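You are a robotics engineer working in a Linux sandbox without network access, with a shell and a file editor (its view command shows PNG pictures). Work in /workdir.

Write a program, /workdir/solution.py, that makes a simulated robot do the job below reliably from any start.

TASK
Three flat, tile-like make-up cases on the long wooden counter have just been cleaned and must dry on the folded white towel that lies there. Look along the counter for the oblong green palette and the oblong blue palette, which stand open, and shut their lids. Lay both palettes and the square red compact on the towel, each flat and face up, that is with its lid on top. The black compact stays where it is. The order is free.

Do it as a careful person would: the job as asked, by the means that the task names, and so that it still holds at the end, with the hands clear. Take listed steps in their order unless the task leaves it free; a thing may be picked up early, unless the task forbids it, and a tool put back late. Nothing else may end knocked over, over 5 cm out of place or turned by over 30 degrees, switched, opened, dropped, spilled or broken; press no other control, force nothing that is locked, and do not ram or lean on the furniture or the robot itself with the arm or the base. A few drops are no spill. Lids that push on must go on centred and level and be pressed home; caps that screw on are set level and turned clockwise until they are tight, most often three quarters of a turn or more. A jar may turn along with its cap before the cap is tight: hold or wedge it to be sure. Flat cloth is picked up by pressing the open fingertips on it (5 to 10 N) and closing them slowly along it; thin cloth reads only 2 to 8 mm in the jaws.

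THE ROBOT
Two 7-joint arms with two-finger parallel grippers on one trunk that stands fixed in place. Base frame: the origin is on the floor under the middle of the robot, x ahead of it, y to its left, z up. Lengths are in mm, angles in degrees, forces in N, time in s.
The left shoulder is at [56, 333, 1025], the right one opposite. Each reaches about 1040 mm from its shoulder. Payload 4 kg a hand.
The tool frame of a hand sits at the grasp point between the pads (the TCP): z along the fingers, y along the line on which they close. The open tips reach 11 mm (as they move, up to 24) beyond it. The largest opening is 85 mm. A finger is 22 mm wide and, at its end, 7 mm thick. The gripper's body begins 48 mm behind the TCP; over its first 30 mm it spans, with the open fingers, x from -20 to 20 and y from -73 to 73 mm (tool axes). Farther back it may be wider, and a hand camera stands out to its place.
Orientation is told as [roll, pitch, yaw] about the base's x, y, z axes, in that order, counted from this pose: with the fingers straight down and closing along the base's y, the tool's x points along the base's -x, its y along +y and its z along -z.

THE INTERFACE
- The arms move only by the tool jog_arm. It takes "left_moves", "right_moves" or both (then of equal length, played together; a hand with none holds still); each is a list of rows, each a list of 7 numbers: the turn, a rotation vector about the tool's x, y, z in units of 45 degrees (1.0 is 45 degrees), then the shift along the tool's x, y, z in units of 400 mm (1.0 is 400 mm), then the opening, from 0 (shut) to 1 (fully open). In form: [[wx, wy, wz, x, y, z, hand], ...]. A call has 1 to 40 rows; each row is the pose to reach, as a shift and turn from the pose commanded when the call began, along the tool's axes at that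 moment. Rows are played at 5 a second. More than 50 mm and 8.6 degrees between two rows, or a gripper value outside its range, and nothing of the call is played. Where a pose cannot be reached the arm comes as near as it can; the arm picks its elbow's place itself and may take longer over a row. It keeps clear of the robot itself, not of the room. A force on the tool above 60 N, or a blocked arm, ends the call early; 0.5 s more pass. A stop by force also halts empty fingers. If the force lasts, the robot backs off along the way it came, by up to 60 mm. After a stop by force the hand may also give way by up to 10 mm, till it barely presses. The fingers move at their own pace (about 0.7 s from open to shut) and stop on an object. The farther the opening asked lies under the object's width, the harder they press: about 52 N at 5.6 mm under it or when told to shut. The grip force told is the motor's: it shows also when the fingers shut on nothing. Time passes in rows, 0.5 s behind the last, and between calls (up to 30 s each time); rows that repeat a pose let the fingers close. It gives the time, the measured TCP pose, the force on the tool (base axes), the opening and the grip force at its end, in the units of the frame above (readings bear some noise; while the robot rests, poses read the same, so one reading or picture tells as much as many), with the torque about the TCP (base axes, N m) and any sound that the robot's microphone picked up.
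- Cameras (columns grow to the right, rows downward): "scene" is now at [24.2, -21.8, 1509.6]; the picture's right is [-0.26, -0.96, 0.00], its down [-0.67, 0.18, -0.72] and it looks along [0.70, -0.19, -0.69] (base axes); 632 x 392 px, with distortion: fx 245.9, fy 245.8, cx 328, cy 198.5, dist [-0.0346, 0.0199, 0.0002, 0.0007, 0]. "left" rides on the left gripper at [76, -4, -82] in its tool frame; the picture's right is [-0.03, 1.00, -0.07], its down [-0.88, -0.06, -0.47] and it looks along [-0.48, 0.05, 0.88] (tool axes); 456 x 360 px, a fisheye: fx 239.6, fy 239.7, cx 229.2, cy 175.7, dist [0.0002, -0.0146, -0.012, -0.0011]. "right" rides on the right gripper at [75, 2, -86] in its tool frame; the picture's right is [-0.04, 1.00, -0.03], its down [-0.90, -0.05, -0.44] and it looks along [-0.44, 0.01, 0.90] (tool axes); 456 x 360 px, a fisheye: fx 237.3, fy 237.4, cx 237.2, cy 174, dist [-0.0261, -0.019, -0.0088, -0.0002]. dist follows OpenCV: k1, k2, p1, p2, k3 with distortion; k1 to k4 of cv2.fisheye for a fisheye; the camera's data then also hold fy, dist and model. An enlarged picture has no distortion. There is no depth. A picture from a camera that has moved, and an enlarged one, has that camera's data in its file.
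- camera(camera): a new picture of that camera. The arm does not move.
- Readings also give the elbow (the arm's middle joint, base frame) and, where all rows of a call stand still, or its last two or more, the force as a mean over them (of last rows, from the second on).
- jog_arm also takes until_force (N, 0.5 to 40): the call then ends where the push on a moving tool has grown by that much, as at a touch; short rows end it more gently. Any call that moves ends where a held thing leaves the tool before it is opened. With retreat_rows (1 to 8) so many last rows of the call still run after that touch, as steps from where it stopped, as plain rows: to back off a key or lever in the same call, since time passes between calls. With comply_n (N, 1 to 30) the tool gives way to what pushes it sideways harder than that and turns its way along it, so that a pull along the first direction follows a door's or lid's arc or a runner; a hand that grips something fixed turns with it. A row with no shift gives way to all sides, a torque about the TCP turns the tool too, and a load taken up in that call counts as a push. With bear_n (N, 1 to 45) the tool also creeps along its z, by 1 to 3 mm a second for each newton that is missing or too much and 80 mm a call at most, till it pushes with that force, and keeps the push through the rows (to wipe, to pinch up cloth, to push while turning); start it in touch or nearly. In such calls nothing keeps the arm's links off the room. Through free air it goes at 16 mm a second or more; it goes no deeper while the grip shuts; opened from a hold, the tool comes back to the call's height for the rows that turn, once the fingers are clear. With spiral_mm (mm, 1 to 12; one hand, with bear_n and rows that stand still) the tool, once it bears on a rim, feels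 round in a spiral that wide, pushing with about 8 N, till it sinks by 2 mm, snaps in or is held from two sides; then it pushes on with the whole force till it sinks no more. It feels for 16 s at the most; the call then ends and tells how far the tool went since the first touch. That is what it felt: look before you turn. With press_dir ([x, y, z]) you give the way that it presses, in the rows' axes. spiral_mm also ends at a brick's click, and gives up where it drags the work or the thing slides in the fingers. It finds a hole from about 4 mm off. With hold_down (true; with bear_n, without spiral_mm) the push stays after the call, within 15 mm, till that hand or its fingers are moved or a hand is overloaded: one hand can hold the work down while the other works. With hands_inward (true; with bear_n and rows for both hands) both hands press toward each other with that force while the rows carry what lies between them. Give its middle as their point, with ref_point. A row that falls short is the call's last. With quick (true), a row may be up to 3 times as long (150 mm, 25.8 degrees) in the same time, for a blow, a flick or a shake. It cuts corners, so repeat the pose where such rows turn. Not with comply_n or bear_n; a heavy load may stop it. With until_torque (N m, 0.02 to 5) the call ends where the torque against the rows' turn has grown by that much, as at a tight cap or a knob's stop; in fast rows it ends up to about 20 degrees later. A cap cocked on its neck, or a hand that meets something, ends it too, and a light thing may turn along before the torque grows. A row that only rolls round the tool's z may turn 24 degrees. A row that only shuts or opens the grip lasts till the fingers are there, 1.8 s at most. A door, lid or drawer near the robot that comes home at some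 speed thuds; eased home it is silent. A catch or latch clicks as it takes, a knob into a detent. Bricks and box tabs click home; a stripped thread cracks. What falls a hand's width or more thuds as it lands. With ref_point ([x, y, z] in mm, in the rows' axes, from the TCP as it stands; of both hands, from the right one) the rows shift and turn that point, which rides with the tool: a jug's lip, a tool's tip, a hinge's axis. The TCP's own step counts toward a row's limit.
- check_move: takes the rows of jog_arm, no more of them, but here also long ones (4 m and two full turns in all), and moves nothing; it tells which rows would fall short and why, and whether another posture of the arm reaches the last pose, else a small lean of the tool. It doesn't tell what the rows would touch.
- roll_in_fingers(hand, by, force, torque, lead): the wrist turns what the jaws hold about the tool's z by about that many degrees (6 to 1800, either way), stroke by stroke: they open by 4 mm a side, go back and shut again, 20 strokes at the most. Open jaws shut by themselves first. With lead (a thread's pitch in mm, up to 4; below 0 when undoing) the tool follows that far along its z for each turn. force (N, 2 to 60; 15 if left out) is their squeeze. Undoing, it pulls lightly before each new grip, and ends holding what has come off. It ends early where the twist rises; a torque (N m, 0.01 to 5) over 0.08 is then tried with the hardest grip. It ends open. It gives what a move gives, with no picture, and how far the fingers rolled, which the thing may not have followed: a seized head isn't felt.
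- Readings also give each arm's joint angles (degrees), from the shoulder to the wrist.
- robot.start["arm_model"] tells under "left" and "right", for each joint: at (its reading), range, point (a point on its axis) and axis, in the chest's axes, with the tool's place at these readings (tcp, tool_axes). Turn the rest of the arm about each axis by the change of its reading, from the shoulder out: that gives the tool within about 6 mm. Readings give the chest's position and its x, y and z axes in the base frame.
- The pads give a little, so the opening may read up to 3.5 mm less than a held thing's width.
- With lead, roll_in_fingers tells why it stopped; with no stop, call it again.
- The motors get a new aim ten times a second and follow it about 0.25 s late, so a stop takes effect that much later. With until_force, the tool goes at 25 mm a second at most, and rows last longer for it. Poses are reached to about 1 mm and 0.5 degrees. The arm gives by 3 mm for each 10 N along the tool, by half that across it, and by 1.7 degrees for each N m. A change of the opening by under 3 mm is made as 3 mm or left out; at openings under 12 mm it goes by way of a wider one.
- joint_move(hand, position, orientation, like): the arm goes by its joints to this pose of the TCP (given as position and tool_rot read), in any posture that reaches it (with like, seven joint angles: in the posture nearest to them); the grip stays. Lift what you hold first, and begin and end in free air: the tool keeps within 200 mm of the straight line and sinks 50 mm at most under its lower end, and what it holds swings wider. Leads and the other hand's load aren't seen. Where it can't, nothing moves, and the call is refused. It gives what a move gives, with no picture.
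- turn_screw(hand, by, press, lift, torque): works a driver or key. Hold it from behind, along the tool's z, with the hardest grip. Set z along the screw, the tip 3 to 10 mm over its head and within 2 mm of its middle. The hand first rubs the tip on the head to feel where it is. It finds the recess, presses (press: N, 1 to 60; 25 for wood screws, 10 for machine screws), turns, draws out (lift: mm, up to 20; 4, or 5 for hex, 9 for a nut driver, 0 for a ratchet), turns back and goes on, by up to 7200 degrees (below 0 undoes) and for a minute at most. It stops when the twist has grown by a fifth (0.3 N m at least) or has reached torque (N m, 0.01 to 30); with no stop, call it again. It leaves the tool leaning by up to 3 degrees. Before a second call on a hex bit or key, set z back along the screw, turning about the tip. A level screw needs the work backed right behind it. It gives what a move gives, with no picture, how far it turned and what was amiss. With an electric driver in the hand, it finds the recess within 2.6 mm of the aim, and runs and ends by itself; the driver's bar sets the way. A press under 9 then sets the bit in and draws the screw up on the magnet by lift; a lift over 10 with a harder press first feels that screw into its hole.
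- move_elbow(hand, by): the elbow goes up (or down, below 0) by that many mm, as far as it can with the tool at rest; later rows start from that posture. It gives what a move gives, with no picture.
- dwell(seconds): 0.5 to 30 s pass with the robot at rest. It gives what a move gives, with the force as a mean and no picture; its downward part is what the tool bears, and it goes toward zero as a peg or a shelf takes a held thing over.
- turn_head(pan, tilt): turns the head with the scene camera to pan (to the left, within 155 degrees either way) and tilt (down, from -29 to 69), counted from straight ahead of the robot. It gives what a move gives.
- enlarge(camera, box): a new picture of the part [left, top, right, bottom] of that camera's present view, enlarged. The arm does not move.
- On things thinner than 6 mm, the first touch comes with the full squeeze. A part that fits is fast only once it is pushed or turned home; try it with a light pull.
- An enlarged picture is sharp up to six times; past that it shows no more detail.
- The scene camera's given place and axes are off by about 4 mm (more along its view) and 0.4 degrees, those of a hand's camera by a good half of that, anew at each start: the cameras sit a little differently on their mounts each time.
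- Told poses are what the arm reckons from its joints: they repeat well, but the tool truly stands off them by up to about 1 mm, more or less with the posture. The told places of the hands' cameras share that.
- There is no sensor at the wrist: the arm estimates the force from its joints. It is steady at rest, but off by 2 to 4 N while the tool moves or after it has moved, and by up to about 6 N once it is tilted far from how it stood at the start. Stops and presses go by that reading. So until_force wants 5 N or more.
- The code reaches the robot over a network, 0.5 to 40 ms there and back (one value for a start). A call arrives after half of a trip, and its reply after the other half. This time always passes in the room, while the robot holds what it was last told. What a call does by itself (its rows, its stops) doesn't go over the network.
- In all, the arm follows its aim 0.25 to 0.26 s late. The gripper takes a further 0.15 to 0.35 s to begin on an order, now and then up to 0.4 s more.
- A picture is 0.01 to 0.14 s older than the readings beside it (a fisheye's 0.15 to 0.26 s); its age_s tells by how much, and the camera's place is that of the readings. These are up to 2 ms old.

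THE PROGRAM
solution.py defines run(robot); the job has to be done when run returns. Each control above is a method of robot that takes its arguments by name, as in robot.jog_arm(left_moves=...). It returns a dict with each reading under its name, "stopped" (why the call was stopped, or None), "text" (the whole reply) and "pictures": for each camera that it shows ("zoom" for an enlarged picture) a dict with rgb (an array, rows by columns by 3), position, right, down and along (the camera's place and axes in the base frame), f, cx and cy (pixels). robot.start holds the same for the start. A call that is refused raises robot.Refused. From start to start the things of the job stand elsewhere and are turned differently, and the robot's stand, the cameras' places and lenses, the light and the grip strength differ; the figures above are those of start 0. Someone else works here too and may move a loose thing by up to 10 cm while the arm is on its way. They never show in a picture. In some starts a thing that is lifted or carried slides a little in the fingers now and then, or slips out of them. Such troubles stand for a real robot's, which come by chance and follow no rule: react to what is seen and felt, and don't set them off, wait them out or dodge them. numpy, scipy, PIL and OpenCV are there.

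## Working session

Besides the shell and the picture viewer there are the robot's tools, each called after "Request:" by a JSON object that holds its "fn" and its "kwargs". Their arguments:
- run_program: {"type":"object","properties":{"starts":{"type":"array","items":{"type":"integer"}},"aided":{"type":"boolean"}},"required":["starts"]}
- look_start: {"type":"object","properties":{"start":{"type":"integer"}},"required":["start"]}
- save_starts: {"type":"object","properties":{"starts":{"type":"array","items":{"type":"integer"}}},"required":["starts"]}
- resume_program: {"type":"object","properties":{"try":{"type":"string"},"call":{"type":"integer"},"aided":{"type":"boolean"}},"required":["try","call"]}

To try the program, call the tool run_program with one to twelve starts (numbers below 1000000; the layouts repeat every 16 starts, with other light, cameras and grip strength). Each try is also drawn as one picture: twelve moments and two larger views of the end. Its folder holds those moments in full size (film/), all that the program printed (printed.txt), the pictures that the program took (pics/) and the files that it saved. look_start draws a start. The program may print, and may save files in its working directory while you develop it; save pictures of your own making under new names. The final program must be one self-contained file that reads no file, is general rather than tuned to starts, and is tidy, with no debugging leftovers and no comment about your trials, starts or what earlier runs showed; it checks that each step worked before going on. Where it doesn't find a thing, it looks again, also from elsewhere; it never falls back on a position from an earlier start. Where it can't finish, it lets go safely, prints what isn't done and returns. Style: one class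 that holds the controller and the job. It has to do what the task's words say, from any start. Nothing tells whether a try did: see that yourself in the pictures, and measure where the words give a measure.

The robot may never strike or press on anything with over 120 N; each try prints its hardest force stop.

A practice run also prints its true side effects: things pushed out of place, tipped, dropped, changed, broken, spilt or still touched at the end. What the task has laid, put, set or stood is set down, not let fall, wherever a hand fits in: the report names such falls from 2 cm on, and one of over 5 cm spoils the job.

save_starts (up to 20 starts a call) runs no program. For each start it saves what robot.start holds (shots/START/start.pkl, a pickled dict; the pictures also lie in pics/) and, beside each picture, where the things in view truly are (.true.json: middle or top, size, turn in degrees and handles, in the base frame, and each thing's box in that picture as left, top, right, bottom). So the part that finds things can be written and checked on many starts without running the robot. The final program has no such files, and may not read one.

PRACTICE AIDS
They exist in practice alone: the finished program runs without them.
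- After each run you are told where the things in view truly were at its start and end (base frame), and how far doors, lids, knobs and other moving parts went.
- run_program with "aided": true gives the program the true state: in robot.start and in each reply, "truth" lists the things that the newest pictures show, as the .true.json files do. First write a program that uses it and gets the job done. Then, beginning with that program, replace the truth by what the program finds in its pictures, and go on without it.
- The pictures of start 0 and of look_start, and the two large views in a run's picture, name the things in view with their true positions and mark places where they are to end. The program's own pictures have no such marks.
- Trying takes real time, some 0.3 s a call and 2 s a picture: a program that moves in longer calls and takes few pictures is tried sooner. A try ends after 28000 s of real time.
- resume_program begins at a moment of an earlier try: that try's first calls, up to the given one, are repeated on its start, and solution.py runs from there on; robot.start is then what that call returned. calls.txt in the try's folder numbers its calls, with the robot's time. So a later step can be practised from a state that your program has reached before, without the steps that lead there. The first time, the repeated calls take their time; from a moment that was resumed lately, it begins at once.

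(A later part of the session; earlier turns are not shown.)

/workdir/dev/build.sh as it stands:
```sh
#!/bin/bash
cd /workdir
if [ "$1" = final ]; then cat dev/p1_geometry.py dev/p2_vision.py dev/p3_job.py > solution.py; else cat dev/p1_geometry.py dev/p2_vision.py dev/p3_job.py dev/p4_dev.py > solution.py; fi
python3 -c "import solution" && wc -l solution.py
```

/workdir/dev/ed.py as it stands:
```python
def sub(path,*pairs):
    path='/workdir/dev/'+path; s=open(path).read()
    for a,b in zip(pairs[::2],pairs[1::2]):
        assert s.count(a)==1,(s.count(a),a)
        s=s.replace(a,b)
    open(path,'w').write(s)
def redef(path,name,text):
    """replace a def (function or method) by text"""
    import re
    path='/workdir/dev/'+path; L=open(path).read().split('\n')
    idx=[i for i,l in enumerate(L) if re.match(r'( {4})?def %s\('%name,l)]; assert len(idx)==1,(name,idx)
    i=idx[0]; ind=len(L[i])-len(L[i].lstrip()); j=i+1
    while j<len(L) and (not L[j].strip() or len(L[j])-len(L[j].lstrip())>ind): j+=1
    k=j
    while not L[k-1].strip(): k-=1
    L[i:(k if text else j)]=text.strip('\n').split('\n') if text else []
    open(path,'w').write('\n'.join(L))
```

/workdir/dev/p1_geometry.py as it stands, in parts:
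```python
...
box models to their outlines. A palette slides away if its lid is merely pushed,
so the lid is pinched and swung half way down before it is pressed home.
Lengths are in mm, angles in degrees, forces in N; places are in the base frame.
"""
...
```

```bash
cd /workdir && cat > /tmp/e.py <<'EOF'
exec(open('/workdir/dev/ed.py').read())
sub('p1_geometry.py','''so the lid is pinched and swung half way down before it is pressed home.
''','''so the lid is pinched and swung half way down before it is pressed home. A shut
case is taken by its sides and set down on a free spot of the towel. After each
step the case is looked at again, and its next step follows from what is seen.

''')
EOF
python3 /tmp/e.py && dev/build.sh final && grep -nE '#' solution.py | grep -v -- '----' | cut -c1-170; grep -nE 'open\(|pickle|truth|print' solution.py; python3 -c "
import random; random.seed(5); print([random.randrange(6000,60000)*16+k for k in range(16)])"; cp solution.py dev/final_v1.py
```

```text
1501 solution.py
20:# A case or the towel: middle of its underside, heading of its length, size, and
21:# lid angle. The hinge runs along the length, on the left of that heading.
26:# A pinhole picture with balanced colours; hidden marks where the robot is in the way.
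36:# Rough length, width and height (of a case: without its lid) that fits start from.
38:# Hue, hue tolerance and full saturation in log-chroma space.
49:PINCH_DEPTH = 16.0    # how far the fingertips reach over the edge of a lid
50:PUSH_INSET = 10.0     # how far from its front edge a lid is pushed
51:STAND_OFF = 50.0      # from this far off the hand takes its last look and goes straight in
52:HOVER_HEIGHT = 225.0  # of an empty hand above the counter
56:# Weights that turn the eight corners of a solid into a lattice of points within it.
260:    # Cuts through a finger from tip to palm: z, half breadth, inner y, outer y.
749:        self.hand = None        # the hand at work; the other one is parked
750:        self.picked_at = {}     # where a hand took up the case that it holds
753:        self.level = None       # height of the counter
754:        self.edge = None        # its front edge
758:        self.unsettled = set()  # cases that were lifted, but not set down
759:        self.misses = dict.fromkeys(CASES, 0)   # failed grips where a case now lies
761:        self.doubted = None     # the case that a close look last failed to confirm
762:        self.overview = []      # views of the whole counter from the head
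763:        self.first_views = []   # views of parts of it from the hands
764:        self.unmapped = []      # views that the map of other things doesn't hold yet
1085:            return case     # several other views agree on it, so it is this view that is poor
1149:        # The pads go beside the tab, or on the sides that have none; else on the tab itself.
1325:        # The fingertips swing out as they close, so they start that much above the ground.
1341:        # A case right beside the towel is drawn away from it, so that it doesn't catch in the folds.
1448:            self.latched.add(name)      # a catch can only be tried face up on the hard counter
1476:        # A case that is hemmed in waits for a later round, when its neighbours are gone.
1463:            print(f"{name}: {setback}")
1494:                print(f"Stopped: {setback}")
1497:                print(f"Not done: the {name} does not lie shut on the towel.")
[749152, 363841, 873810, 471939, 929812, 819989, 871830, 779703, 651784, 126409, 584250, 909659, 357148, 776509, 150382, 260479]
```

Request:
{"fn": "run_program", "kwargs": {"starts": [749152,363841,873810,471939,929812,819989,871830,779703,651784,126409,584250,909659]}}

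```text
start 749152: the program ran to its end; ended at 312 s after 196 calls; force stops 0; side effects: none; picture: runs/020_start749152/film.png
truly, at the start (base frame, mm): green eye shadow palette lid middle [583.0, 275.0, 877.0], turned to 104.2 degrees (shut 0.0, open 115.0); eye shadow palette middle [586.0, 238.0, 846.0], turned 4.0 degrees; folded bath towel middle [668.0, -128.0, 886.0]; blue eye shadow palette lid middle [694.0, 296.0, 879.0], turned to 92.9 degrees (shut 0.0, open 115.0); eye shadow palette middle [724.0, 307.0, 846.0], turned 110.0 degrees; powder compact middle [621.0, -479.0, 847.0], turned 97.0 degrees; practice nail stand middle [811.0, 331.0, 856.0], turned 105.0 degrees
truly, at the end (base frame, mm): green eye shadow palette lid middle [665.0, -123.0, 938.0], turned to -0.0 degrees (shut 0.0, open 115.0); eye shadow palette middle [665.0, -123.0, 931.0], turned -31.0 degrees; folded bath towel middle [668.0, -128.0, 885.0]; blue eye shadow palette lid middle [653.0, -3.0, 938.0], turned to -0.0 degrees (shut 0.0, open 115.0); eye shadow palette middle [653.0, -3.0, 932.0], turned 180.0 degrees; powder compact middle [622.0, -229.0, 930.0], turned 180.0 degrees
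truly, parts that move: green eye shadow palette lid turns from 0 (shut) to 115 (open) degrees: 104.2 at the start, -0 to 104.2 on the way, -0 at the end; blue eye shadow palette lid turns from 0 (shut) to 115 (open) degrees: 92.9 at the start, -0 to 94 on the way, -0 at the end; nail lamp short key slides from 0 (shut) to 3 (open) mm: -0 at the start, -0 to -0 on the way, -0 at the end; red powder compact lid turns from 0 (shut) to 115 (open) degrees: -0 at the start, -0 to -0 on the way, -0 at the end; black powder compact lid turns from 0 (shut) to 115 (open) degrees: -0 at the start, -0 to -0 on the way, -0 at the end; straightener arm turns from 9 (shut) to 0 (open) degrees: 9 at the start, 9 to 9 on the way, 9 at the end; roller set switch turns from 0 (shut) to 16 (open) degrees: -0 at the start, -0 to -0 on the way, -0 at the end; grooming counter second top drawer slides from 0 (shut) to 480 (open) mm: 0 at the start, 0 to 0 on the way, 0 at the end
green palette: it is not where it was

start 363841: the program ran to its end; ended at 347 s after 211 calls; force stops 0; side effects: none; picture: runs/020_start363841/film.png
truly, at the start (base frame, mm): green eye shadow palette lid middle [567.0, 140.0, 871.0], turned to 100.0 degrees (shut 0.0, open 115.0); eye shadow palette middle [572.0, 177.0, 837.0], turned 173.0 degrees; folded bath towel middle [658.0, -64.0, 877.0]; blue eye shadow palette lid middle [551.0, 471.0, 871.0], turned to 100.0 degrees (shut 0.0, open 115.0); eye shadow palette middle [589.0, 470.0, 837.0], turned 89.0 degrees; powder compact middle [724.0, -367.0, 837.0], turned 50.0 degrees
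truly, at the end (base frame, mm): green eye shadow palette lid middle [641.0, 45.0, 931.0], turned to -0.0 degrees (shut 0.0, open 115.0); eye shadow palette middle [641.0, 45.0, 924.0], turned -173.0 degrees; folded bath towel middle [658.0, -64.0, 877.0]; blue eye shadow palette lid middle [658.0, -60.0, 931.0], turned to -0.0 degrees (shut 0.0, open 115.0); eye shadow palette middle [658.0, -60.0, 924.0], turned 6.0 degrees; powder compact middle [670.0, -166.0, 923.0], turned -173.0 degrees
truly, parts that move: green eye shadow palette lid turns from 0 (shut) to 115 (open) degrees: 100 at the start, -0 to 100 on the way, -0 at the end; blue eye shadow palette lid turns from 0 (shut) to 115 (open) degrees: 100 at the start, -0 to 100.4 on the way, -0 at the end; nail lamp tray slides from 0 (shut) to 110 (open) mm: 0 at the start, 0 to 0 on the way, 0 at the end; nail lamp short key slides from 0 (shut) to 3 (open) mm: -0 at the start, -0 to -0 on the way, -0 at the end; nail lamp long key slides from 0 (shut) to 3 (open) mm: -0 at the start, -0 to -0 on the way, -0 at the end; red powder compact lid turns from 0 (shut) to 115 (open) degrees: -0 at the start, -0 to -0 on the way, -0 at the end; black powder compact lid turns from 0 (shut) to 115 (open) degrees: -0 at the start, -0 to -0 on the way, -0 at the end; straightener arm turns from 9 (shut) to 0 (open) degrees: 9 at the start, 9 to 9 on the way, 9 at the end

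start 873810: the program ran to its end; ended at 340 s after 207 calls; force stops 0; side effects: none; picture: runs/020_start873810/film.png
truly, at the start (base frame, mm): green eye shadow palette lid middle [569.0, 108.0, 867.0], turned to 111.2 degrees (shut 0.0, open 115.0); eye shadow palette middle [586.0, 71.0, 837.0], turned 26.0 degrees; folded bath towel middle [650.0, -197.0, 877.0]; blue eye shadow palette lid middle [675.0, 385.0, 867.0], turned to 114.9 degrees (shut 0.0, open 115.0); eye shadow palette middle [709.0, 360.0, 837.0], turned 54.0 degrees; powder compact middle [707.0, -525.0, 838.0], turned -167.0 degrees
truly, at the end (base frame, mm): green eye shadow palette lid middle [659.0, -207.0, 930.0], turned to -0.0 degrees (shut 0.0, open 115.0); eye shadow palette middle [659.0, -206.0, 924.0], turned -33.0 degrees; folded bath towel middle [650.0, -198.0, 876.0]; blue eye shadow palette lid middle [652.0, -85.0, 930.0], turned to -0.0 degrees (shut 0.0, open 115.0); eye shadow palette middle [651.0, -84.0, 923.0], turned -3.0 degrees; powder compact middle [612.0, -310.0, 921.0], turned -3.0 degrees; black powder compact lid middle [626.0, -644.0, 846.0], turned to -0.0 degrees (shut 0.0, open 115.0); powder compact middle [627.0, -644.0, 838.0], turned -94.0 degrees
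truly, parts that move: green eye shadow palette lid turns from 0 (shut) to 115 (open) degrees: 111.2 at the start, -0 to 111.2 on the way, -0 at the end; blue eye shadow palette lid turns from 0 (shut) to 115 (open) degrees: 114.9 at the start, -0 to 114.9 on the way, -0 at the end; black powder compact lid turns from 0 (shut) to 115 (open) degrees: -0 at the start, -0 to -0 on the way, -0 at the end; red powder compact lid turns from 0 (shut) to 115 (open) degrees: -0 at the start, -0 to -0 on the way, -0 at the end; straightener arm turns from 9 (shut) to 0 (open) degrees: 9 at the start, 9 to 9 on the way, 9 at the end; roller set switch turns from 0 (shut) to 16 (open) degrees: -0 at the start, -0 to -0 on the way, -0 at the end; nail lamp tray slides from 0 (shut) to 110 (open) mm: 0 at the start, 0 to 0 on the way, 0 at the end; grooming counter second top drawer slides from 0 (shut) to 480 (open) mm: 0 at the start, 0 to 0 on the way, 0 at the end
blue palette: the hand did not arrive (stopped in row 14 (left hand): the held thing left the tool; the commanded pose is now the measured one)

start 471939: the program ran to its end; ended at 395 s after 241 calls; force stops 0; side effects: none; picture: runs/020_start471939/film.png
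truly, at the start (base frame, mm): green eye shadow palette lid middle [610.0, 272.0, 867.0], turned to 112.4 degrees (shut 0.0, open 115.0); eye shadow palette middle [568.0, 289.0, 835.0], turned -113.0 degrees; folded bath towel middle [624.0, -172.0, 874.0]; blue eye shadow palette lid middle [660.0, 470.0, 871.0], turned to 91.4 degrees (shut 0.0, open 115.0); eye shadow palette middle [640.0, 441.0, 835.0], turned -34.0 degrees; powder compact middle [615.0, -458.0, 835.0], turned -176.0 degrees
truly, at the end (base frame, mm): green eye shadow palette lid middle [632.0, -159.0, 925.0], turned to -0.0 degrees (shut 0.0, open 115.0); eye shadow palette middle [632.0, -160.0, 918.0], turned 166.0 degrees; folded bath towel middle [624.0, -172.0, 873.0]; blue eye shadow palette lid middle [672.0, -60.0, 927.0], turned to -0.0 degrees (shut 0.0, open 115.0); eye shadow palette middle [673.0, -60.0, 920.0], turned -14.0 degrees; powder compact middle [616.0, -281.0, 918.0], turned 166.0 degrees
truly, parts that move: green eye shadow palette lid turns from 0 (shut) to 115 (open) degrees: 112.4 at the start, -0 to 112.4 on the way, -0 at the end; blue eye shadow palette lid turns from 0 (shut) to 115 (open) degrees: 91.4 at the start, -0 to 91.9 on the way, -0 at the end; nail lamp short key slides from 0 (shut) to 3 (open) mm: -0 at the start, -0 to -0 on the way, -0 at the end; red powder compact lid turns from 0 (shut) to 115 (open) degrees: -0 at the start, -0 to -0 on the way, -0 at the end; black powder compact lid turns from 0 (shut) to 115 (open) degrees: -0 at the start, -0 to -0 on the way, -0 at the end; straightener arm turns from 9 (shut) to 0 (open) degrees: 9 at the start, 9 to 9 on the way, 9 at the end; grooming counter second top drawer slides from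 0 (shut) to 480 (open) mm: 0 at the start, 0 to 0 on the way, 0 at the end; nail lamp long key slides from 0 (shut) to 3 (open) mm: -0 at the start, -0 to -0 on the way, -0 at the end
green palette: it is not where it was
red compact: the hand did not arrive (stopped in row 10 (right hand): the held thing left the tool; the commanded pose is now the measured one)

start 929812: the program ran to its end; ended at 328 s after 190 calls; force stops 0; side effects: none; picture: runs/020_start929812/film.png
truly, at the start (base frame, mm): green eye shadow palette lid middle [603.0, 227.0, 870.0], turned to 114.1 degrees (shut 0.0, open 115.0); eye shadow palette middle [643.0, 212.0, 840.0], turned 69.0 degrees; folded bath towel middle [612.0, -159.0, 880.0]; blue eye shadow palette lid middle [667.0, 587.0, 873.0], turned to 97.3 degrees (shut 0.0, open 115.0); eye shadow palette middle [698.0, 601.0, 840.0], turned 114.0 degrees; powder compact middle [535.0, -410.0, 840.0], turned 18.0 degrees
truly, at the end (base frame, mm): green eye shadow palette lid middle [627.0, -162.0, 931.0], turned to -0.0 degrees (shut 0.0, open 115.0); eye shadow palette middle [627.0, -162.0, 924.0], turned 169.0 degrees; folded bath towel middle [612.0, -159.0, 879.0]; blue eye shadow palette lid middle [646.0, -59.0, 931.0], turned to -0.0 degrees (shut 0.0, open 115.0); eye shadow palette middle [646.0, -59.0, 924.0], turned 170.0 degrees; powder compact middle [605.0, -265.0, 926.0], turned -10.0 degrees
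truly, parts that move: green eye shadow palette lid turns from 0 (shut) to 115 (open) degrees: 114.1 at the start, -0 to 115 on the way, -0 at the end; blue eye shadow palette lid turns from 0 (shut) to 115 (open) degrees: 97.3 at the start, -0 to 98.2 on the way, -0 at the end; red powder compact lid turns from 0 (shut) to 115 (open) degrees: -0 at the start, -0 to -0 on the way, -0 at the end; black powder compact lid turns from 0 (shut) to 115 (open) degrees: -0 at the start, -0 to -0 on the way, -0 at the end; straightener arm turns from 9 (shut) to 0 (open) degrees: 9 at the start, 9 to 9 on the way, 9 at the end; ultrasonic cleaner start key slides from 0 (shut) to 3 (open) mm: -0 at the start, -0 to -0 on the way, -0 at the end; grooming counter second top drawer slides from 0 (shut) to 480 (open) mm: 0 at the start, 0 to 0 on the way, 0 at the end; grooming counter third top drawer slides from 0 (shut) to 480 (open) mm: 0 at the start, 0 to 0 on the way, 0 at the end

start 819989: the program ran to its end; ended at 352 s after 208 calls; force stops 0; side effects: none; picture: runs/020_start819989/film.png
truly, at the start (base frame, mm): green eye shadow palette lid middle [589.0, 353.0, 887.0], turned to 100.0 degrees (shut 0.0, open 115.0); eye shadow palette middle [572.0, 318.0, 851.0], turned -26.0 degrees; folded bath towel middle [651.0, -85.0, 891.0]; blue eye shadow palette lid middle [549.0, 421.0, 885.0], turned to 109.7 degrees (shut 0.0, open 115.0); eye shadow palette middle [532.0, 463.0, 851.0], turned -159.0 degrees; powder compact middle [755.0, -336.0, 852.0], turned 101.0 degrees; practice nail stand middle [762.0, 475.0, 861.0], turned 148.0 degrees
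truly, at the end (base frame, mm): green eye shadow palette lid middle [647.0, -84.0, 942.0], turned to -0.0 degrees (shut 0.0, open 115.0); eye shadow palette middle [647.0, -84.0, 935.0], turned 4.0 degrees; folded bath towel middle [651.0, -85.0, 890.0]; blue eye shadow palette lid middle [642.0, 20.0, 943.0], turned to -0.0 degrees (shut 0.0, open 115.0); eye shadow palette middle [642.0, 20.0, 936.0], turned -176.0 degrees; powder compact middle [655.0, -187.0, 937.0], turned -176.0 degrees
truly, parts that move: green eye shadow palette lid turns from 0 (shut) to 115 (open) degrees: 100 at the start, -0 to 101 on the way, -0 at the end; blue eye shadow palette lid turns from 0 (shut) to 115 (open) degrees: 109.7 at the start, -0 to 109.7 on the way, -0 at the end; nail lamp long key slides from 0 (shut) to 3 (open) mm: -0 at the start, -0 to -0 on the way, -0 at the end; nail lamp tray slides from 0 (shut) to 110 (open) mm: 0 at the start, 0 to 0 on the way, 0 at the end; black powder compact lid turns from 0 (shut) to 115 (open) degrees: -0 at the start, -0 to -0 on the way, -0 at the end; red powder compact lid turns from 0 (shut) to 115 (open) degrees: -0 at the start, -0 to -0 on the way, -0 at the end; straightener arm turns from 9 (shut) to 0 (open) degrees: 9 at the start, 9 to 9 on the way, 9 at the end; roller set switch turns from 0 (shut) to 16 (open) degrees: -0 at the start, -0 to -0 on the way, -0 at the end
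red compact: the hand did not arrive (stopped in row 7 (right hand): the held thing left the tool; the commanded pose is now the measured one)

start 871830: the program ran to its end; ended at 336 s after 200 calls; force stops 0; side effects: none; picture: runs/020_start871830/film.png
truly, at the start (base frame, mm): green eye shadow palette lid middle [596.0, 345.0, 884.0], turned to 93.4 degrees (shut 0.0, open 115.0); eye shadow palette middle [562.0, 345.0, 849.0], turned -90.0 degrees; folded bath towel middle [621.0, -139.0, 889.0]; blue eye shadow palette lid middle [686.0, 327.0, 885.0], turned to 89.0 degrees (shut 0.0, open 115.0); eye shadow palette middle [706.0, 352.0, 849.0], turned 142.0 degrees; powder compact middle [557.0, -454.0, 850.0], turned 178.0 degrees; hairbrush middle [768.0, 159.0, 861.0], turned 137.0 degrees
truly, at the end (base frame, mm): green eye shadow palette lid middle [620.0, -142.0, 940.0], turned to -0.0 degrees (shut 0.0, open 115.0); eye shadow palette middle [620.0, -142.0, 932.0], turned 6.0 degrees; folded bath towel middle [621.0, -139.0, 888.0]; blue eye shadow palette lid middle [608.0, -36.0, 940.0], turned to -0.0 degrees (shut 0.0, open 115.0); eye shadow palette middle [608.0, -36.0, 932.0], turned -174.0 degrees; powder compact middle [631.0, -248.0, 932.0], turned 6.0 degrees
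truly, parts that move: green eye shadow palette lid turns from 0 (shut) to 115 (open) degrees: 93.4 at the start, -0 to 94 on the way, -0 at the end; blue eye shadow palette lid turns from 0 (shut) to 115 (open) degrees: 89 at the start, -0 to 89.8 on the way, -0 at the end; red powder compact lid turns from 0 (shut) to 115 (open) degrees: -0 at the start, -0 to -0 on the way, -0 at the end; black powder compact lid turns from 0 (shut) to 115 (open) degrees: -0 at the start, -0 to -0 on the way, -0 at the end; straightener arm turns from 9 (shut) to 0 (open) degrees: 9 at the start, 9 to 9 on the way, 9 at the end; grooming counter third top drawer slides from 0 (shut) to 480 (open) mm: 0 at the start, 0 to 0 on the way, 0 at the end; grooming counter second top drawer slides from 0 (shut) to 480 (open) mm: 0 at the start, 0 to 0 on the way, 0 at the end; nail lamp tray slides from 0 (shut) to 110 (open) mm: 0 at the start, 0 to 0 on the way, 0 at the end

start 779703: the program ran to its end; ended at 308 s after 180 calls; force stops 0; side effects: none; picture: runs/020_start779703/film.png
truly, at the start (base frame, mm): green eye shadow palette lid middle [580.0, 116.0, 868.0], turned to 97.4 degrees (shut 0.0, open 115.0); eye shadow palette middle [547.0, 124.0, 836.0], turned -103.0 degrees; folded bath towel middle [688.0, -158.0, 876.0]; blue eye shadow palette lid middle [725.0, 459.0, 868.0], turned to 97.1 degrees (shut 0.0, open 115.0); eye shadow palette middle [699.0, 481.0, 836.0], turned -130.0 degrees; powder compact middle [624.0, -488.0, 837.0], turned -149.0 degrees
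truly, at the end (base frame, mm): green eye shadow palette lid middle [685.0, -159.0, 926.0], turned to -0.0 degrees (shut 0.0, open 115.0); eye shadow palette middle [685.0, -158.0, 920.0], turned -23.0 degrees; folded bath towel middle [688.0, -158.0, 874.0]; blue eye shadow palette lid middle [659.0, -39.0, 926.0], turned to -0.0 degrees (shut 0.0, open 115.0); eye shadow palette middle [659.0, -40.0, 920.0], turned -174.0 degrees; powder compact middle [652.0, -270.0, 914.0], turned 6.0 degrees
truly, parts that move: green eye shadow palette lid turns from 0 (shut) to 115 (open) degrees: 97.4 at the start, 0 to 97.4 on the way, -0 at the end; blue eye shadow palette lid turns from 0 (shut) to 115 (open) degrees: 97.1 at the start, -0 to 97.2 on the way, -0 at the end; red powder compact lid turns from 0 (shut) to 115 (open) degrees: -0 at the start, -0 to -0 on the way, -0 at the end; black powder compact lid turns from 0 (shut) to 115 (open) degrees: -0 at the start, -0 to -0 on the way, -0 at the end; straightener arm turns from 9 (shut) to 0 (open) degrees: 9 at the start, 9 to 9 on the way, 9 at the end; grooming counter second top drawer slides from 0 (shut) to 480 (open) mm: 0 at the start, 0 to 0 on the way, 0 at the end; grooming counter third top drawer slides from 0 (shut) to 480 (open) mm: 0 at the start, 0 to 0 on the way, 0 at the end; nail lamp tray slides from 0 (shut) to 110 (open) mm: 0 at the start, 0 to 0 on the way, 0 at the end

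start 651784: the program ran to its end; ended at 334 s after 205 calls; force stops 0; side effects: none; picture: runs/020_start651784/film.png
truly, at the start (base frame, mm): green eye shadow palette lid middle [687.0, 199.0, 869.0], turned to 92.7 degrees (shut 0.0, open 115.0); eye shadow palette middle [687.0, 231.0, 837.0], turned 180.0 degrees; folded bath towel middle [668.0, -101.0, 877.0]; blue eye shadow palette lid middle [529.0, 449.0, 870.0], turned to 89.3 degrees (shut 0.0, open 115.0); eye shadow palette middle [558.0, 454.0, 837.0], turned 101.0 degrees; powder compact middle [599.0, -357.0, 838.0], turned -67.0 degrees
truly, at the end (base frame, mm): green eye shadow palette lid middle [658.0, -94.0, 928.0], turned to -0.0 degrees (shut 0.0, open 115.0); eye shadow palette middle [658.0, -94.0, 921.0], turned 178.0 degrees; folded bath towel middle [668.0, -101.0, 876.0]; blue eye shadow palette lid middle [660.0, 10.0, 928.0], turned to -0.0 degrees (shut 0.0, open 115.0); eye shadow palette middle [660.0, 10.0, 921.0], turned -2.0 degrees; powder compact middle [655.0, -198.0, 924.0], turned -2.0 degrees
truly, parts that move: green eye shadow palette lid turns from 0 (shut) to 115 (open) degrees: 92.7 at the start, -0 to 93.7 on the way, -0 at the end; blue eye shadow palette lid turns from 0 (shut) to 115 (open) degrees: 89.3 at the start, -0 to 89.5 on the way, -0 at the end; red powder compact lid turns from 0 (shut) to 115 (open) degrees: -0 at the start, -0 to -0 on the way, -0 at the end; black powder compact lid turns from 0 (shut) to 115 (open) degrees: -0 at the start, -0 to -0 on the way, -0 at the end; straightener arm turns from 9 (shut) to 0 (open) degrees: 9 at the start, 9 to 9 on the way, 9 at the end; roller set switch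 turns from 0 (shut) to 16 (open) degrees: -0 at the start, -0 to -0 on the way, -0 at the end; grooming counter second top drawer slides from 0 (shut) to 480 (open) mm: 0 at the start, 0 to 0 on the way, 0 at the end; nail lamp tray slides from 0 (shut) to 110 (open) mm: 0 at the start, 0 to 0 on the way, 0 at the end

start 126409: the program ran to its end; ended at 330 s after 201 calls; force stops 0; side effects: none; picture: runs/020_start126409/film.png
truly, at the start (base frame, mm): green eye shadow palette lid middle [609.0, 216.0, 871.0], turned to 95.6 degrees (shut 0.0, open 115.0); eye shadow palette middle [574.0, 208.0, 836.0], turned -78.0 degrees; folded bath towel middle [688.0, -97.0, 876.0]; blue eye shadow palette lid middle [592.0, 313.0, 871.0], turned to 88.8 degrees (shut 0.0, open 115.0); eye shadow palette middle [580.0, 342.0, 836.0], turned -158.0 degrees; powder compact middle [730.0, -362.0, 837.0], turned 107.0 degrees; practice nail stand middle [826.0, 375.0, 846.0], turned 61.0 degrees; practice nail stand middle [812.0, 477.0, 846.0], turned 65.0 degrees; hairbrush middle [829.0, 166.0, 848.0], turned 98.0 degrees
truly, at the end (base frame, mm): green eye shadow palette lid middle [689.0, -104.0, 929.0], turned to -0.0 degrees (shut 0.0, open 115.0); eye shadow palette middle [689.0, -104.0, 922.0], turned 2.0 degrees; folded bath towel middle [688.0, -97.0, 876.0]; blue eye shadow palette lid middle [686.0, 2.0, 929.0], turned to -0.0 degrees (shut 0.0, open 115.0); eye shadow palette middle [686.0, 2.0, 922.0], turned -177.0 degrees; powder compact middle [694.0, -209.0, 923.0], turned -177.0 degrees
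truly, parts that move: green eye shadow palette lid turns from 0 (shut) to 115 (open) degrees: 95.6 at the start, -0 to 95.6 on the way, -0 at the end; blue eye shadow palette lid turns from 0 (shut) to 115 (open) degrees: 88.8 at the start, -0 to 89.1 on the way, -0 at the end; red powder compact lid turns from 0 (shut) to 115 (open) degrees: -0 at the start, -0 to -0 on the way, -0 at the end; black powder compact lid turns from 0 (shut) to 115 (open) degrees: -0 at the start, -0 to -0 on the way, -0 at the end; straightener arm turns from 9 (shut) to 0 (open) degrees: 9 at the start, 9 to 9 on the way, 9 at the end; grooming counter second top drawer slides from 0 (shut) to 480 (open) mm: 0 at the start, 0 to 0 on the way, 0 at the end; grooming counter third top drawer slides from 0 (shut) to 480 (open) mm: 0 at the start, 0 to 0 on the way, 0 at the end; nail lamp tray slides from 0 (shut) to 110 (open) mm: 0 at the start, 0 to 0 on the way, 0 at the end
blue palette: it is not where it was

start 584250: the program ran to its end; ended at 405 s after 234 calls; force stops 1, the hardest at 60 N; side effects: none; picture: runs/020_start584250/film.png
truly, at the start (base frame, mm): green eye shadow palette lid middle [696.0, 226.0, 875.0], turned to 113.8 degrees (shut 0.0, open 115.0); eye shadow palette middle [651.0, 233.0, 843.0], turned -99.0 degrees; folded bath towel middle [696.0, -198.0, 883.0]; blue eye shadow palette lid middle [630.0, 427.0, 877.0], turned to 104.4 degrees (shut 0.0, open 115.0); eye shadow palette middle [598.0, 452.0, 843.0], turned -128.0 degrees; powder compact middle [675.0, -487.0, 843.0], turned 144.0 degrees
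truly, at the end (base frame, mm): green eye shadow palette lid middle [701.0, -172.0, 934.0], turned to -0.0 degrees (shut 0.0, open 115.0); eye shadow palette middle [701.0, -172.0, 927.0], turned -33.0 degrees; folded bath towel middle [696.0, -198.0, 882.0]; blue eye shadow palette lid middle [683.0, -275.0, 936.0], turned to -0.0 degrees (shut 0.0, open 115.0); eye shadow palette middle [683.0, -275.0, 929.0], turned 148.0 degrees; powder compact middle [746.0, -69.0, 928.0], turned 177.0 degrees
truly, parts that move: green eye shadow palette lid turns from 0 (shut) to 115 (open) degrees: 113.8 at the start, -0 to 113.8 on the way, -0 at the end; blue eye shadow palette lid turns from 0 (shut) to 115 (open) degrees: 104.4 at the start, -0 to 104.6 on the way, -0 at the end; red powder compact lid turns from 0 (shut) to 115 (open) degrees: -0 at the start, -0 to -0 on the way, -0 at the end; black powder compact lid turns from 0 (shut) to 115 (open) degrees: -0 at the start, -0 to -0 on the way, -0 at the end; straightener arm turns from 9 (shut) to 0 (open) degrees: 9 at the start, 9 to 9 on the way, 9 at the end; grooming counter second top drawer slides from 0 (shut) to 480 (open) mm: 0 at the start, 0 to 0 on the way, 0 at the end; ultrasonic cleaner start key slides from 0 (shut) to 3 (open) mm: -0 at the start, -0 to -0 on the way, -0 at the end; nail lamp short key slides from 0 (shut) to 3 (open) mm: -0 at the start, -0 to -0 on the way, -0 at the end
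blue palette: the hand did not arrive (stopped in row 13 (left hand): the held thing left the tool; the commanded pose is now the measured one)

start 909659: the program ran to its end; ended at 320 s after 187 calls; force stops 0; side effects: none; picture: runs/020_start909659/film.png
truly, at the start (base frame, mm): green eye shadow palette lid middle [638.0, 169.0, 874.0], turned to 106.8 degrees (shut 0.0, open 115.0); eye shadow palette middle [641.0, 128.0, 841.0], turned 4.0 degrees; folded bath towel middle [665.0, -119.0, 881.0]; blue eye shadow palette lid middle [547.0, 513.0, 874.0], turned to 103.8 degrees (shut 0.0, open 115.0); eye shadow palette middle [586.0, 523.0, 841.0], turned 105.0 degrees; powder compact middle [625.0, -405.0, 841.0], turned -5.0 degrees
truly, at the end (base frame, mm): green eye shadow palette lid middle [646.0, -121.0, 934.0], turned to -0.0 degrees (shut 0.0, open 115.0); eye shadow palette middle [646.0, -121.0, 927.0], turned 1.0 degrees; folded bath towel middle [665.0, -119.0, 880.0]; blue eye shadow palette lid middle [648.0, -18.0, 934.0], turned to -0.0 degrees (shut 0.0, open 115.0); eye shadow palette middle [648.0, -18.0, 927.0], turned 0.0 degrees; powder compact middle [650.0, -224.0, 927.0], turned -180.0 degrees
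truly, parts that move: green eye shadow palette lid turns from 0 (shut) to 115 (open) degrees: 106.8 at the start, -0 to 106.8 on the way, -0 at the end; blue eye shadow palette lid turns from 0 (shut) to 115 (open) degrees: 103.8 at the start, -0 to 103.8 on the way, -0 at the end; red powder compact lid turns from 0 (shut) to 115 (open) degrees: -0 at the start, -0 to -0 on the way, -0 at the end; black powder compact lid turns from 0 (shut) to 115 (open) degrees: -0 at the start, -0 to -0 on the way, -0 at the end; straightener arm turns from 9 (shut) to 0 (open) degrees: 9 at the start, 9 to 9 on the way, 9 at the end; roller set switch turns from 0 (shut) to 16 (open) degrees: -0 at the start, -0 to -0 on the way, -0 at the end; grooming counter second top drawer slides from 0 (shut) to 480 (open) mm: 0 at the start, 0 to 0 on the way, 0 at the end; grooming counter third top drawer slides from 0 (shut) to 480 (open) mm: 0 at the start, 0 to 0 on the way, 0 at the end
```

View /workdir/runs/020_start584250/film.png

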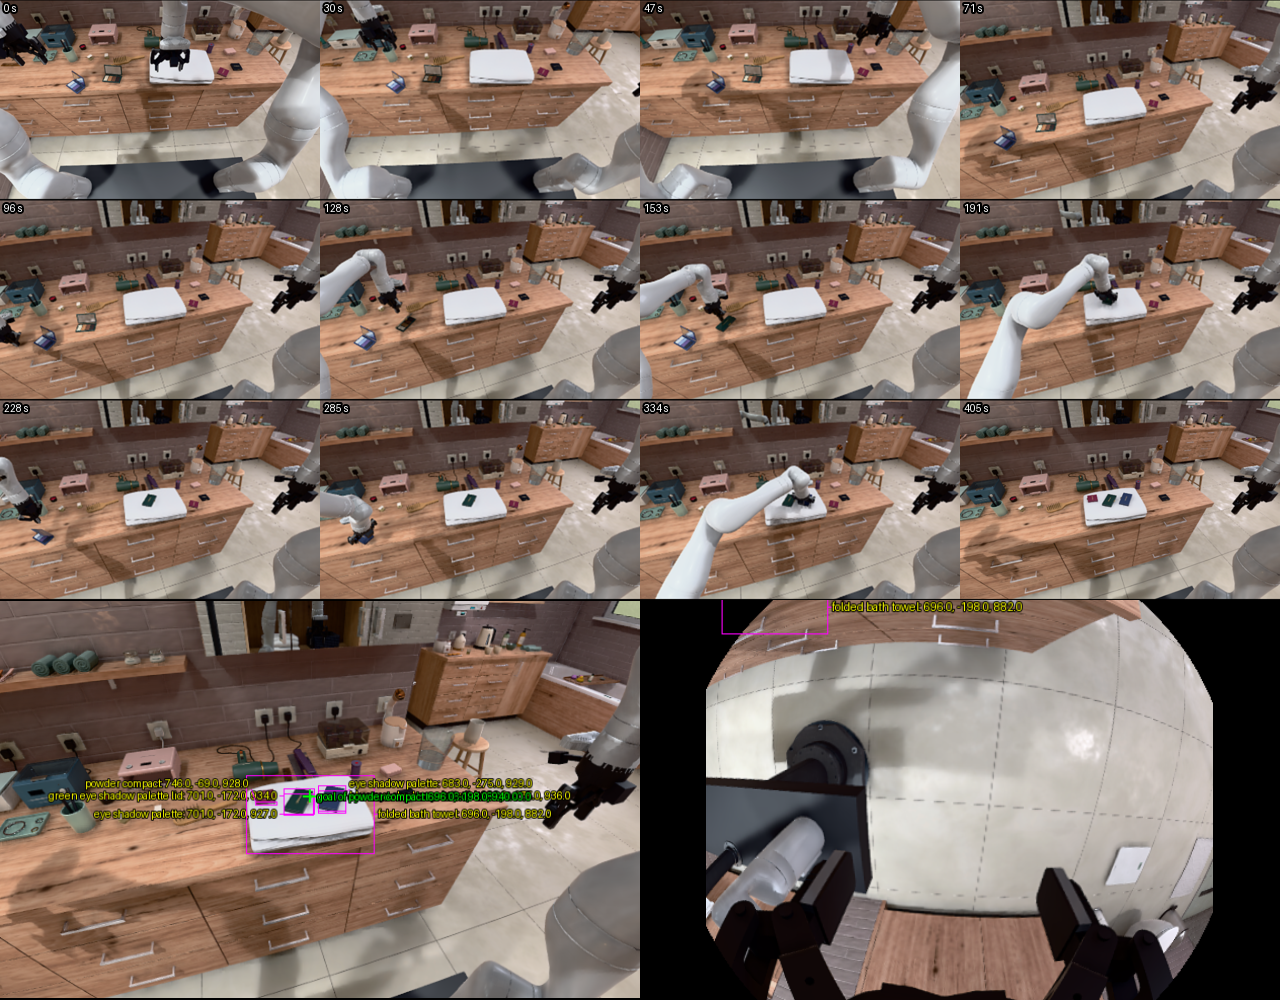

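View /workdir/runs/020_start779703/film.png

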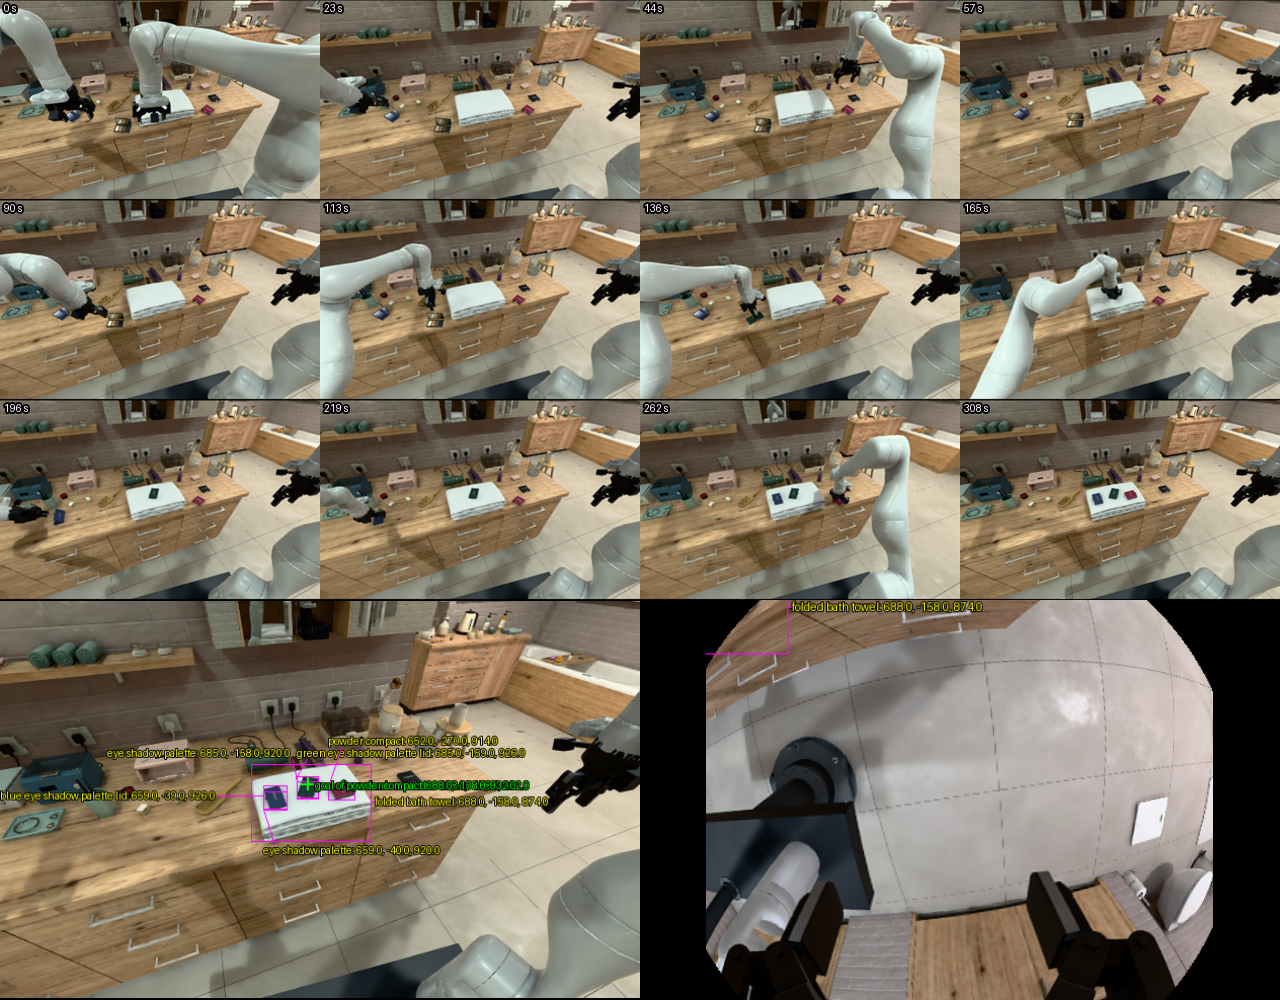

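```bash
cd /workdir && dev/build.sh
```

```text
1602 solution.py
```

Request:
{"fn": "run_program", "kwargs": {"starts": [779703,584250], "aided": true}}

```text
start 779703: the program ran to its end; ended at 345 s after 201 calls; force stops 0; side effects: none; picture: runs/021_start779703/film.png
truly, at the start (base frame, mm): green eye shadow palette lid middle [580.0, 116.0, 868.0], turned to 97.4 degrees (shut 0.0, open 115.0); eye shadow palette middle [547.0, 124.0, 836.0], turned -103.0 degrees; folded bath towel middle [688.0, -158.0, 876.0]; blue eye shadow palette lid middle [725.0, 459.0, 868.0], turned to 97.1 degrees (shut 0.0, open 115.0); eye shadow palette middle [699.0, 481.0, 836.0], turned -130.0 degrees; powder compact middle [624.0, -488.0, 837.0], turned -149.0 degrees
truly, at the end (base frame, mm): green eye shadow palette lid middle [685.0, -158.0, 928.0], turned to -0.0 degrees (shut 0.0, open 115.0); eye shadow palette middle [685.0, -158.0, 922.0], turned -24.0 degrees; folded bath towel middle [688.0, -158.0, 875.0]; blue eye shadow palette lid middle [659.0, -39.0, 928.0], turned to -0.0 degrees (shut 0.0, open 115.0); eye shadow palette middle [659.0, -40.0, 921.0], turned -174.0 degrees; powder compact middle [650.0, -269.0, 922.0], turned 6.0 degrees
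truly, parts that move: green eye shadow palette lid turns from 0 (shut) to 115 (open) degrees: 97.4 at the start, 0 to 98.1 on the way, -0 at the end; blue eye shadow palette lid turns from 0 (shut) to 115 (open) degrees: 97.1 at the start, -0 to 97.1 on the way, -0 at the end; red powder compact lid turns from 0 (shut) to 115 (open) degrees: -0 at the start, -0 to -0 on the way, -0 at the end; black powder compact lid turns from 0 (shut) to 115 (open) degrees: -0 at the start, -0 to -0 on the way, -0 at the end; straightener arm turns from 9 (shut) to 0 (open) degrees: 9 at the start, 9 to 9 on the way, 9 at the end; grooming counter second top drawer slides from 0 (shut) to 480 (open) mm: 0 at the start, 0 to 0 on the way, 0 at the end; grooming counter third top drawer slides from 0 (shut) to 480 (open) mm: 0 at the start, 0 to 0 on the way, 0 at the end; nail lamp tray slides from 0 (shut) to 110 (open) mm: 0 at the start, 0 to 0 on the way, 0 at the end
green palette: it is not where it was
clock 345.4 calls 201 pics 45

start 584250: the program ran to its end; ended at 450 s after 253 calls; force stops 0; side effects: none; picture: runs/021_start584250/film.png
truly, at the start (base frame, mm): green eye shadow palette lid middle [696.0, 226.0, 875.0], turned to 113.8 degrees (shut 0.0, open 115.0); eye shadow palette middle [651.0, 233.0, 843.0], turned -99.0 degrees; folded bath towel middle [696.0, -198.0, 883.0]; blue eye shadow palette lid middle [630.0, 427.0, 877.0], turned to 104.4 degrees (shut 0.0, open 115.0); eye shadow palette middle [598.0, 452.0, 843.0], turned -128.0 degrees; powder compact middle [675.0, -487.0, 843.0], turned 144.0 degrees
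truly, at the end (base frame, mm): green eye shadow palette lid middle [702.0, -172.0, 936.0], turned to -0.0 degrees (shut 0.0, open 115.0); eye shadow palette middle [702.0, -172.0, 929.0], turned -33.0 degrees; folded bath towel middle [696.0, -198.0, 882.0]; blue eye shadow palette lid middle [684.0, -274.0, 936.0], turned to -0.0 degrees (shut 0.0, open 115.0); eye shadow palette middle [683.0, -274.0, 929.0], turned 147.0 degrees; powder compact middle [748.0, -70.0, 928.0], turned 177.0 degrees
truly, parts that move: green eye shadow palette lid turns from 0 (shut) to 115 (open) degrees: 113.8 at the start, -0 to 113.8 on the way, -0 at the end; blue eye shadow palette lid turns from 0 (shut) to 115 (open) degrees: 104.4 at the start, -0 to 104.4 on the way, -0 at the end; red powder compact lid turns from 0 (shut) to 115 (open) degrees: -0 at the start, -0 to -0 on the way, -0 at the end; black powder compact lid turns from 0 (shut) to 115 (open) degrees: -0 at the start, -0 to -0 on the way, -0 at the end; straightener arm turns from 9 (shut) to 0 (open) degrees: 9 at the start, 9 to 9 on the way, 9 at the end; grooming counter second top drawer slides from 0 (shut) to 480 (open) mm: 0 at the start, 0 to 0 on the way, 0 at the end; ultrasonic cleaner start key slides from 0 (shut) to 3 (open) mm: -0 at the start, -0 to -0 on the way, -0 at the end; nail lamp short key slides from 0 (shut) to 3 (open) mm: -0 at the start, -0 to -0 on the way, -0 at the end
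blue palette: the hand did not arrive (stopped in row 16 (left hand): the held thing left the tool; the commanded pose is now the measured one)
blue palette: it is not where it was
clock 449.6 calls 253 pics 52
```

```bash
cd /workdir && cp dev/final_v1.py solution.py; grep -E -A3 'fit_towel|plan_spot' runs/021_start779703/log.txt | grep -v ' w 8[45]' | sed 's/q \[[^]]*\]//' | cut -c1-140 | head -30; echo; grep -E 'bear|plan_spot|plan_grasp|!!|touch_lid' runs/021_start584250/log.txt | sed 's/q \[[^]]*\]//' | cut -c1-170
```

```text
  57.0 #46 p14 fit_towel 0.96 tow err(-6.2 -1.9 1.8 y-0.4 W-20.2 l0.0/0) L0.4 top-1.6
  57.0 #46 p14 sighting red(624 -489 834 y28 W68.0 l0) (12.4s)
--
 194.5 #114 p27 plan_spot  -> [10.00 gre(682 -160 915 y336 W55.7 l0)] (0.0s)
 200.4 #115 p27   jog l 27  [654.8, -147.3, 957.6] [-0.2, 22.1, 155.4] F [0.1, -1.9, 0.8] w 55.5 g76   
 200.4 #115 p27 carry gre(637 161 832 y298 W55.7 l0) -> None 
 201.4 #117 p28 fit_towel 1.00 tow err(-3.9 -2.9 -0.2 y-0.6 W-20.2 l0.0/0) L0.4 top-3.6
 203.3 #118 p28   jog l 5 8 [654.5, -147.7, 939.3] [-0.2, 22.2, 155.9] F [-0.2, -1.0, 2.5] w 55.5 g76   
 205.0 #119 p28   jog l 4  [654.4, -148.1, 938.3] [-0.1, 21.7, 155.9] F [-0.2, -2.2, 0.6] w 69.6 g0   
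 206.5 #120 p28   jog l 5  [637.0, -140.7, 984.3] [0.0, 21.9, 155.9] F [0.8, -2.1, -0.3] w 69.6 g0   
--
 263.6 #155 p34 plan_spot  -> [22.72 blu(656 -42 916 y186 W56.5 l0)] (0.0s)
 269.7 #156 p34   jog l 27  [626.4, -44.9, 960.7] [0.4, 22.2, -174.3] F [0.1, -1.9, 0.1] w 55.5 g76   
 269.7 #156 p34 carry blu(681 483 832 y190 W56.5 l0) -> None 
 270.7 #158 p35 fit_towel 0.98 tow err(-5.0 -2.3 0.6 y-0.7 W-20.1 l0.0/0) L0.4 top-2.8
 272.8 #159 p35   jog l 6 8 [626.1, -45.6, 939.9] [-0.2, 22.1, -174.5] F [0.5, -1.8, 2.2] w 55.5 g75   
 274.5 #160 p35   jog l 4  [626.0, -45.4, 938.8] [-0.2, 22.1, -174.5] F [0.4, -2.2, 0.6] w 69.6 g0   
 276.2 #161 p35   jog l 5  [606.9, -47.8, 985.7] [-0.1, 22.2, -174.5] F [0.4, -1.2, -0.5] w 69.6 g0   
--
 302.4 #177 p38 plan_spot  -> [34.31 red(651 -268 915 y366 W70.7 l0)] (0.0s)
 310.2 #178 p38   jog r 36  [651.3, -273.9, 953.6] [-0.1, 21.9, -84.6] F [0.4, 1.0, 1.2] w 70.5 g75   
 310.2 #178 p38 carry red(624 -491 833 y211 W70.7 l0) -> None 
 311.2 #180 p39 fit_towel 0.96 tow err(-4.3 -1.6 -0.4 y-0.6 W-20.1 l0.0/0) L0.3 top-3.7
 313.0 #181 p39   jog r 5 8 [650.9, -273.4, 935.2] [-0.1, 21.9, -84.6] F [-0.9, 0.4, 2.4] w 70.5 g75   
--
 327.5 #190 p41 fit_towel 0.96 tow err(-4.4 -1.8 1.6 y-0.7 W-20.1 l0.0/0) L0.3 top-3.7
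 332.7 #193 p42 fit_case 0.99 gre err(3.2 -0.6 -2.7 y-0.2 W-0.7 l0.0/-0)

 136.9 #81 p20 touch_lid gre(679 236 838 y320 W60.8 l0) -> 3.59 
 139.2 #82 p20   jog l 9 bear15 [674.2, 226.8, 878.3] [-0.3, 0.3, 140.3] F [-3.1, 2.2, 15.4] w 0.0 g49   
 141.5 #83 p20   jog l 9 bear28 [674.4, 226.5, 877.7] [-0.6, 0.5, 140.2] F [-6.3, 3.2, 28.6] w 0.0 g49   
 158.3 #93 p22 touch_lid gre(678 237 838 y320 W61.9 l0) -> 1.18 
 163.3 #96 p22 touch_lid gre(678 237 838 y320 W61.9 l0) -> 3.98 
 165.7 #97 p22   jog l 9 bear15 [662.7, 218.5, 878.8] [-0.3, 0.2, 140.0] F [-2.4, 0.8, 14.9] w 0.0 g49   
 168.0 #98 p22   jog l 9 bear30 [663.1, 217.7, 875.8] [-0.5, 0.4, 140.1] F [-7.0, 1.9, 29.1] w 0.0 g49   click
 173.0 #102 p23 plan_grasp  -> [0.00 grasp_pose[0, 22, [-24, 0, 0]]] (0.0s)
 186.0 #110 p24 plan_spot  -> [17.44 gre(701 -172 921 y327 W61.7 l0)] (0.0s)
 238.2 #139 p29 touch_lid blu(641 475 838 y232 W61.5 l0) -> 4.06 
 240.5 #140 p29   jog l 9 bear15 [632.0, 482.8, 878.3] [0.4, 0.4, -127.5] F [-3.8, 0.2, 14.5] w 0.0 g49   
 242.9 #141 p29   jog l 9 bear28 [632.7, 483.0, 877.8] [0.7, 0.7, -127.5] F [-6.0, 0.2, 27.8] w 0.0 g49   
 259.6 #151 p31 touch_lid blu(643 478 838 y232 W63.1 l0) -> 1.89 
 264.5 #154 p31 touch_lid blu(643 478 838 y232 W63.1 l0) -> 4.69 
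 266.8 #155 p31   jog l 9 bear15 [624.3, 492.3, 878.8] [0.2, 0.3, -127.4] F [-2.9, -1.1, 15.7] w 0.0 g50   
 269.2 #156 p31   jog l 9 bear30 [625.6, 493.0, 878.2] [0.4, 0.5, -127.5] F [-6.2, -1.9, 29.5] w 0.0 g49   
 271.5 #157 p31   jog l 9 bear38 [626.4, 493.4, 878.1] [0.7, 0.7, -127.5] F [-6.5, -1.9, 38.8] w 0.0 g48   
 273.9 #158 p31   jog l 9 bear45 [627.6, 494.0, 875.5] [0.9, 0.9, -127.7] F [-6.6, -1.9, 44.2] w 0.0 g49   click
 279.1 #162 p32 plan_grasp  -> [63.54 grasp_pose[180, 32, [24, 0, 0]]] (3.8s)
 296.1 #170 p33 plan_spot  -> [95.88 blu(682 -276 922 y507 W62.7 l0)] (0.1s)
 300.3 #171 p33 !! carry the hand did not arrive (stopped in row 16 (left hand): the held thing left the tool; the commanded pose is now the measured one)
 300.3 #171 p33 !! lay_on_towel the hand did not arrive (stopped in row 16 (left hand): the held thing left the tool; the commanded pose is now the measured one)
 308.6 #178 p35 plan_grasp  -> [54.35 grasp_pose[180, 32, [24, 0, 0]]] (2.8s)
 318.1 #181 p36 !! confirm it is not where it was
 318.1 #181 p36 !! pick_up it is not where it was
 318.1 #181 p36 !! lay_on_towel it is not where it was
 327.7 #188 p38 plan_grasp  -> [109.61 grasp_pose[180, 22, [-24, 0, 0]]] (2.7s)
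 348.6 #199 p40 plan_grasp  -> [51.51 grasp_pose[180, 32, [24, 0, 0]]] (2.7s)
 365.1 #207 p41 plan_spot  -> [96.51 blu(682 -276 923 y507 W62.8 l0)] (0.2s)
 394.2 #221 p44 plan_grasp  -> [71.20 grasp_pose[180, 22, [0, -2.5, 0]]] (2.0s)
 408.9 #229 p45 plan_spot  -> [106.20 red(747 -70 922 y177 W63.4 l0)] (0.2s)
```

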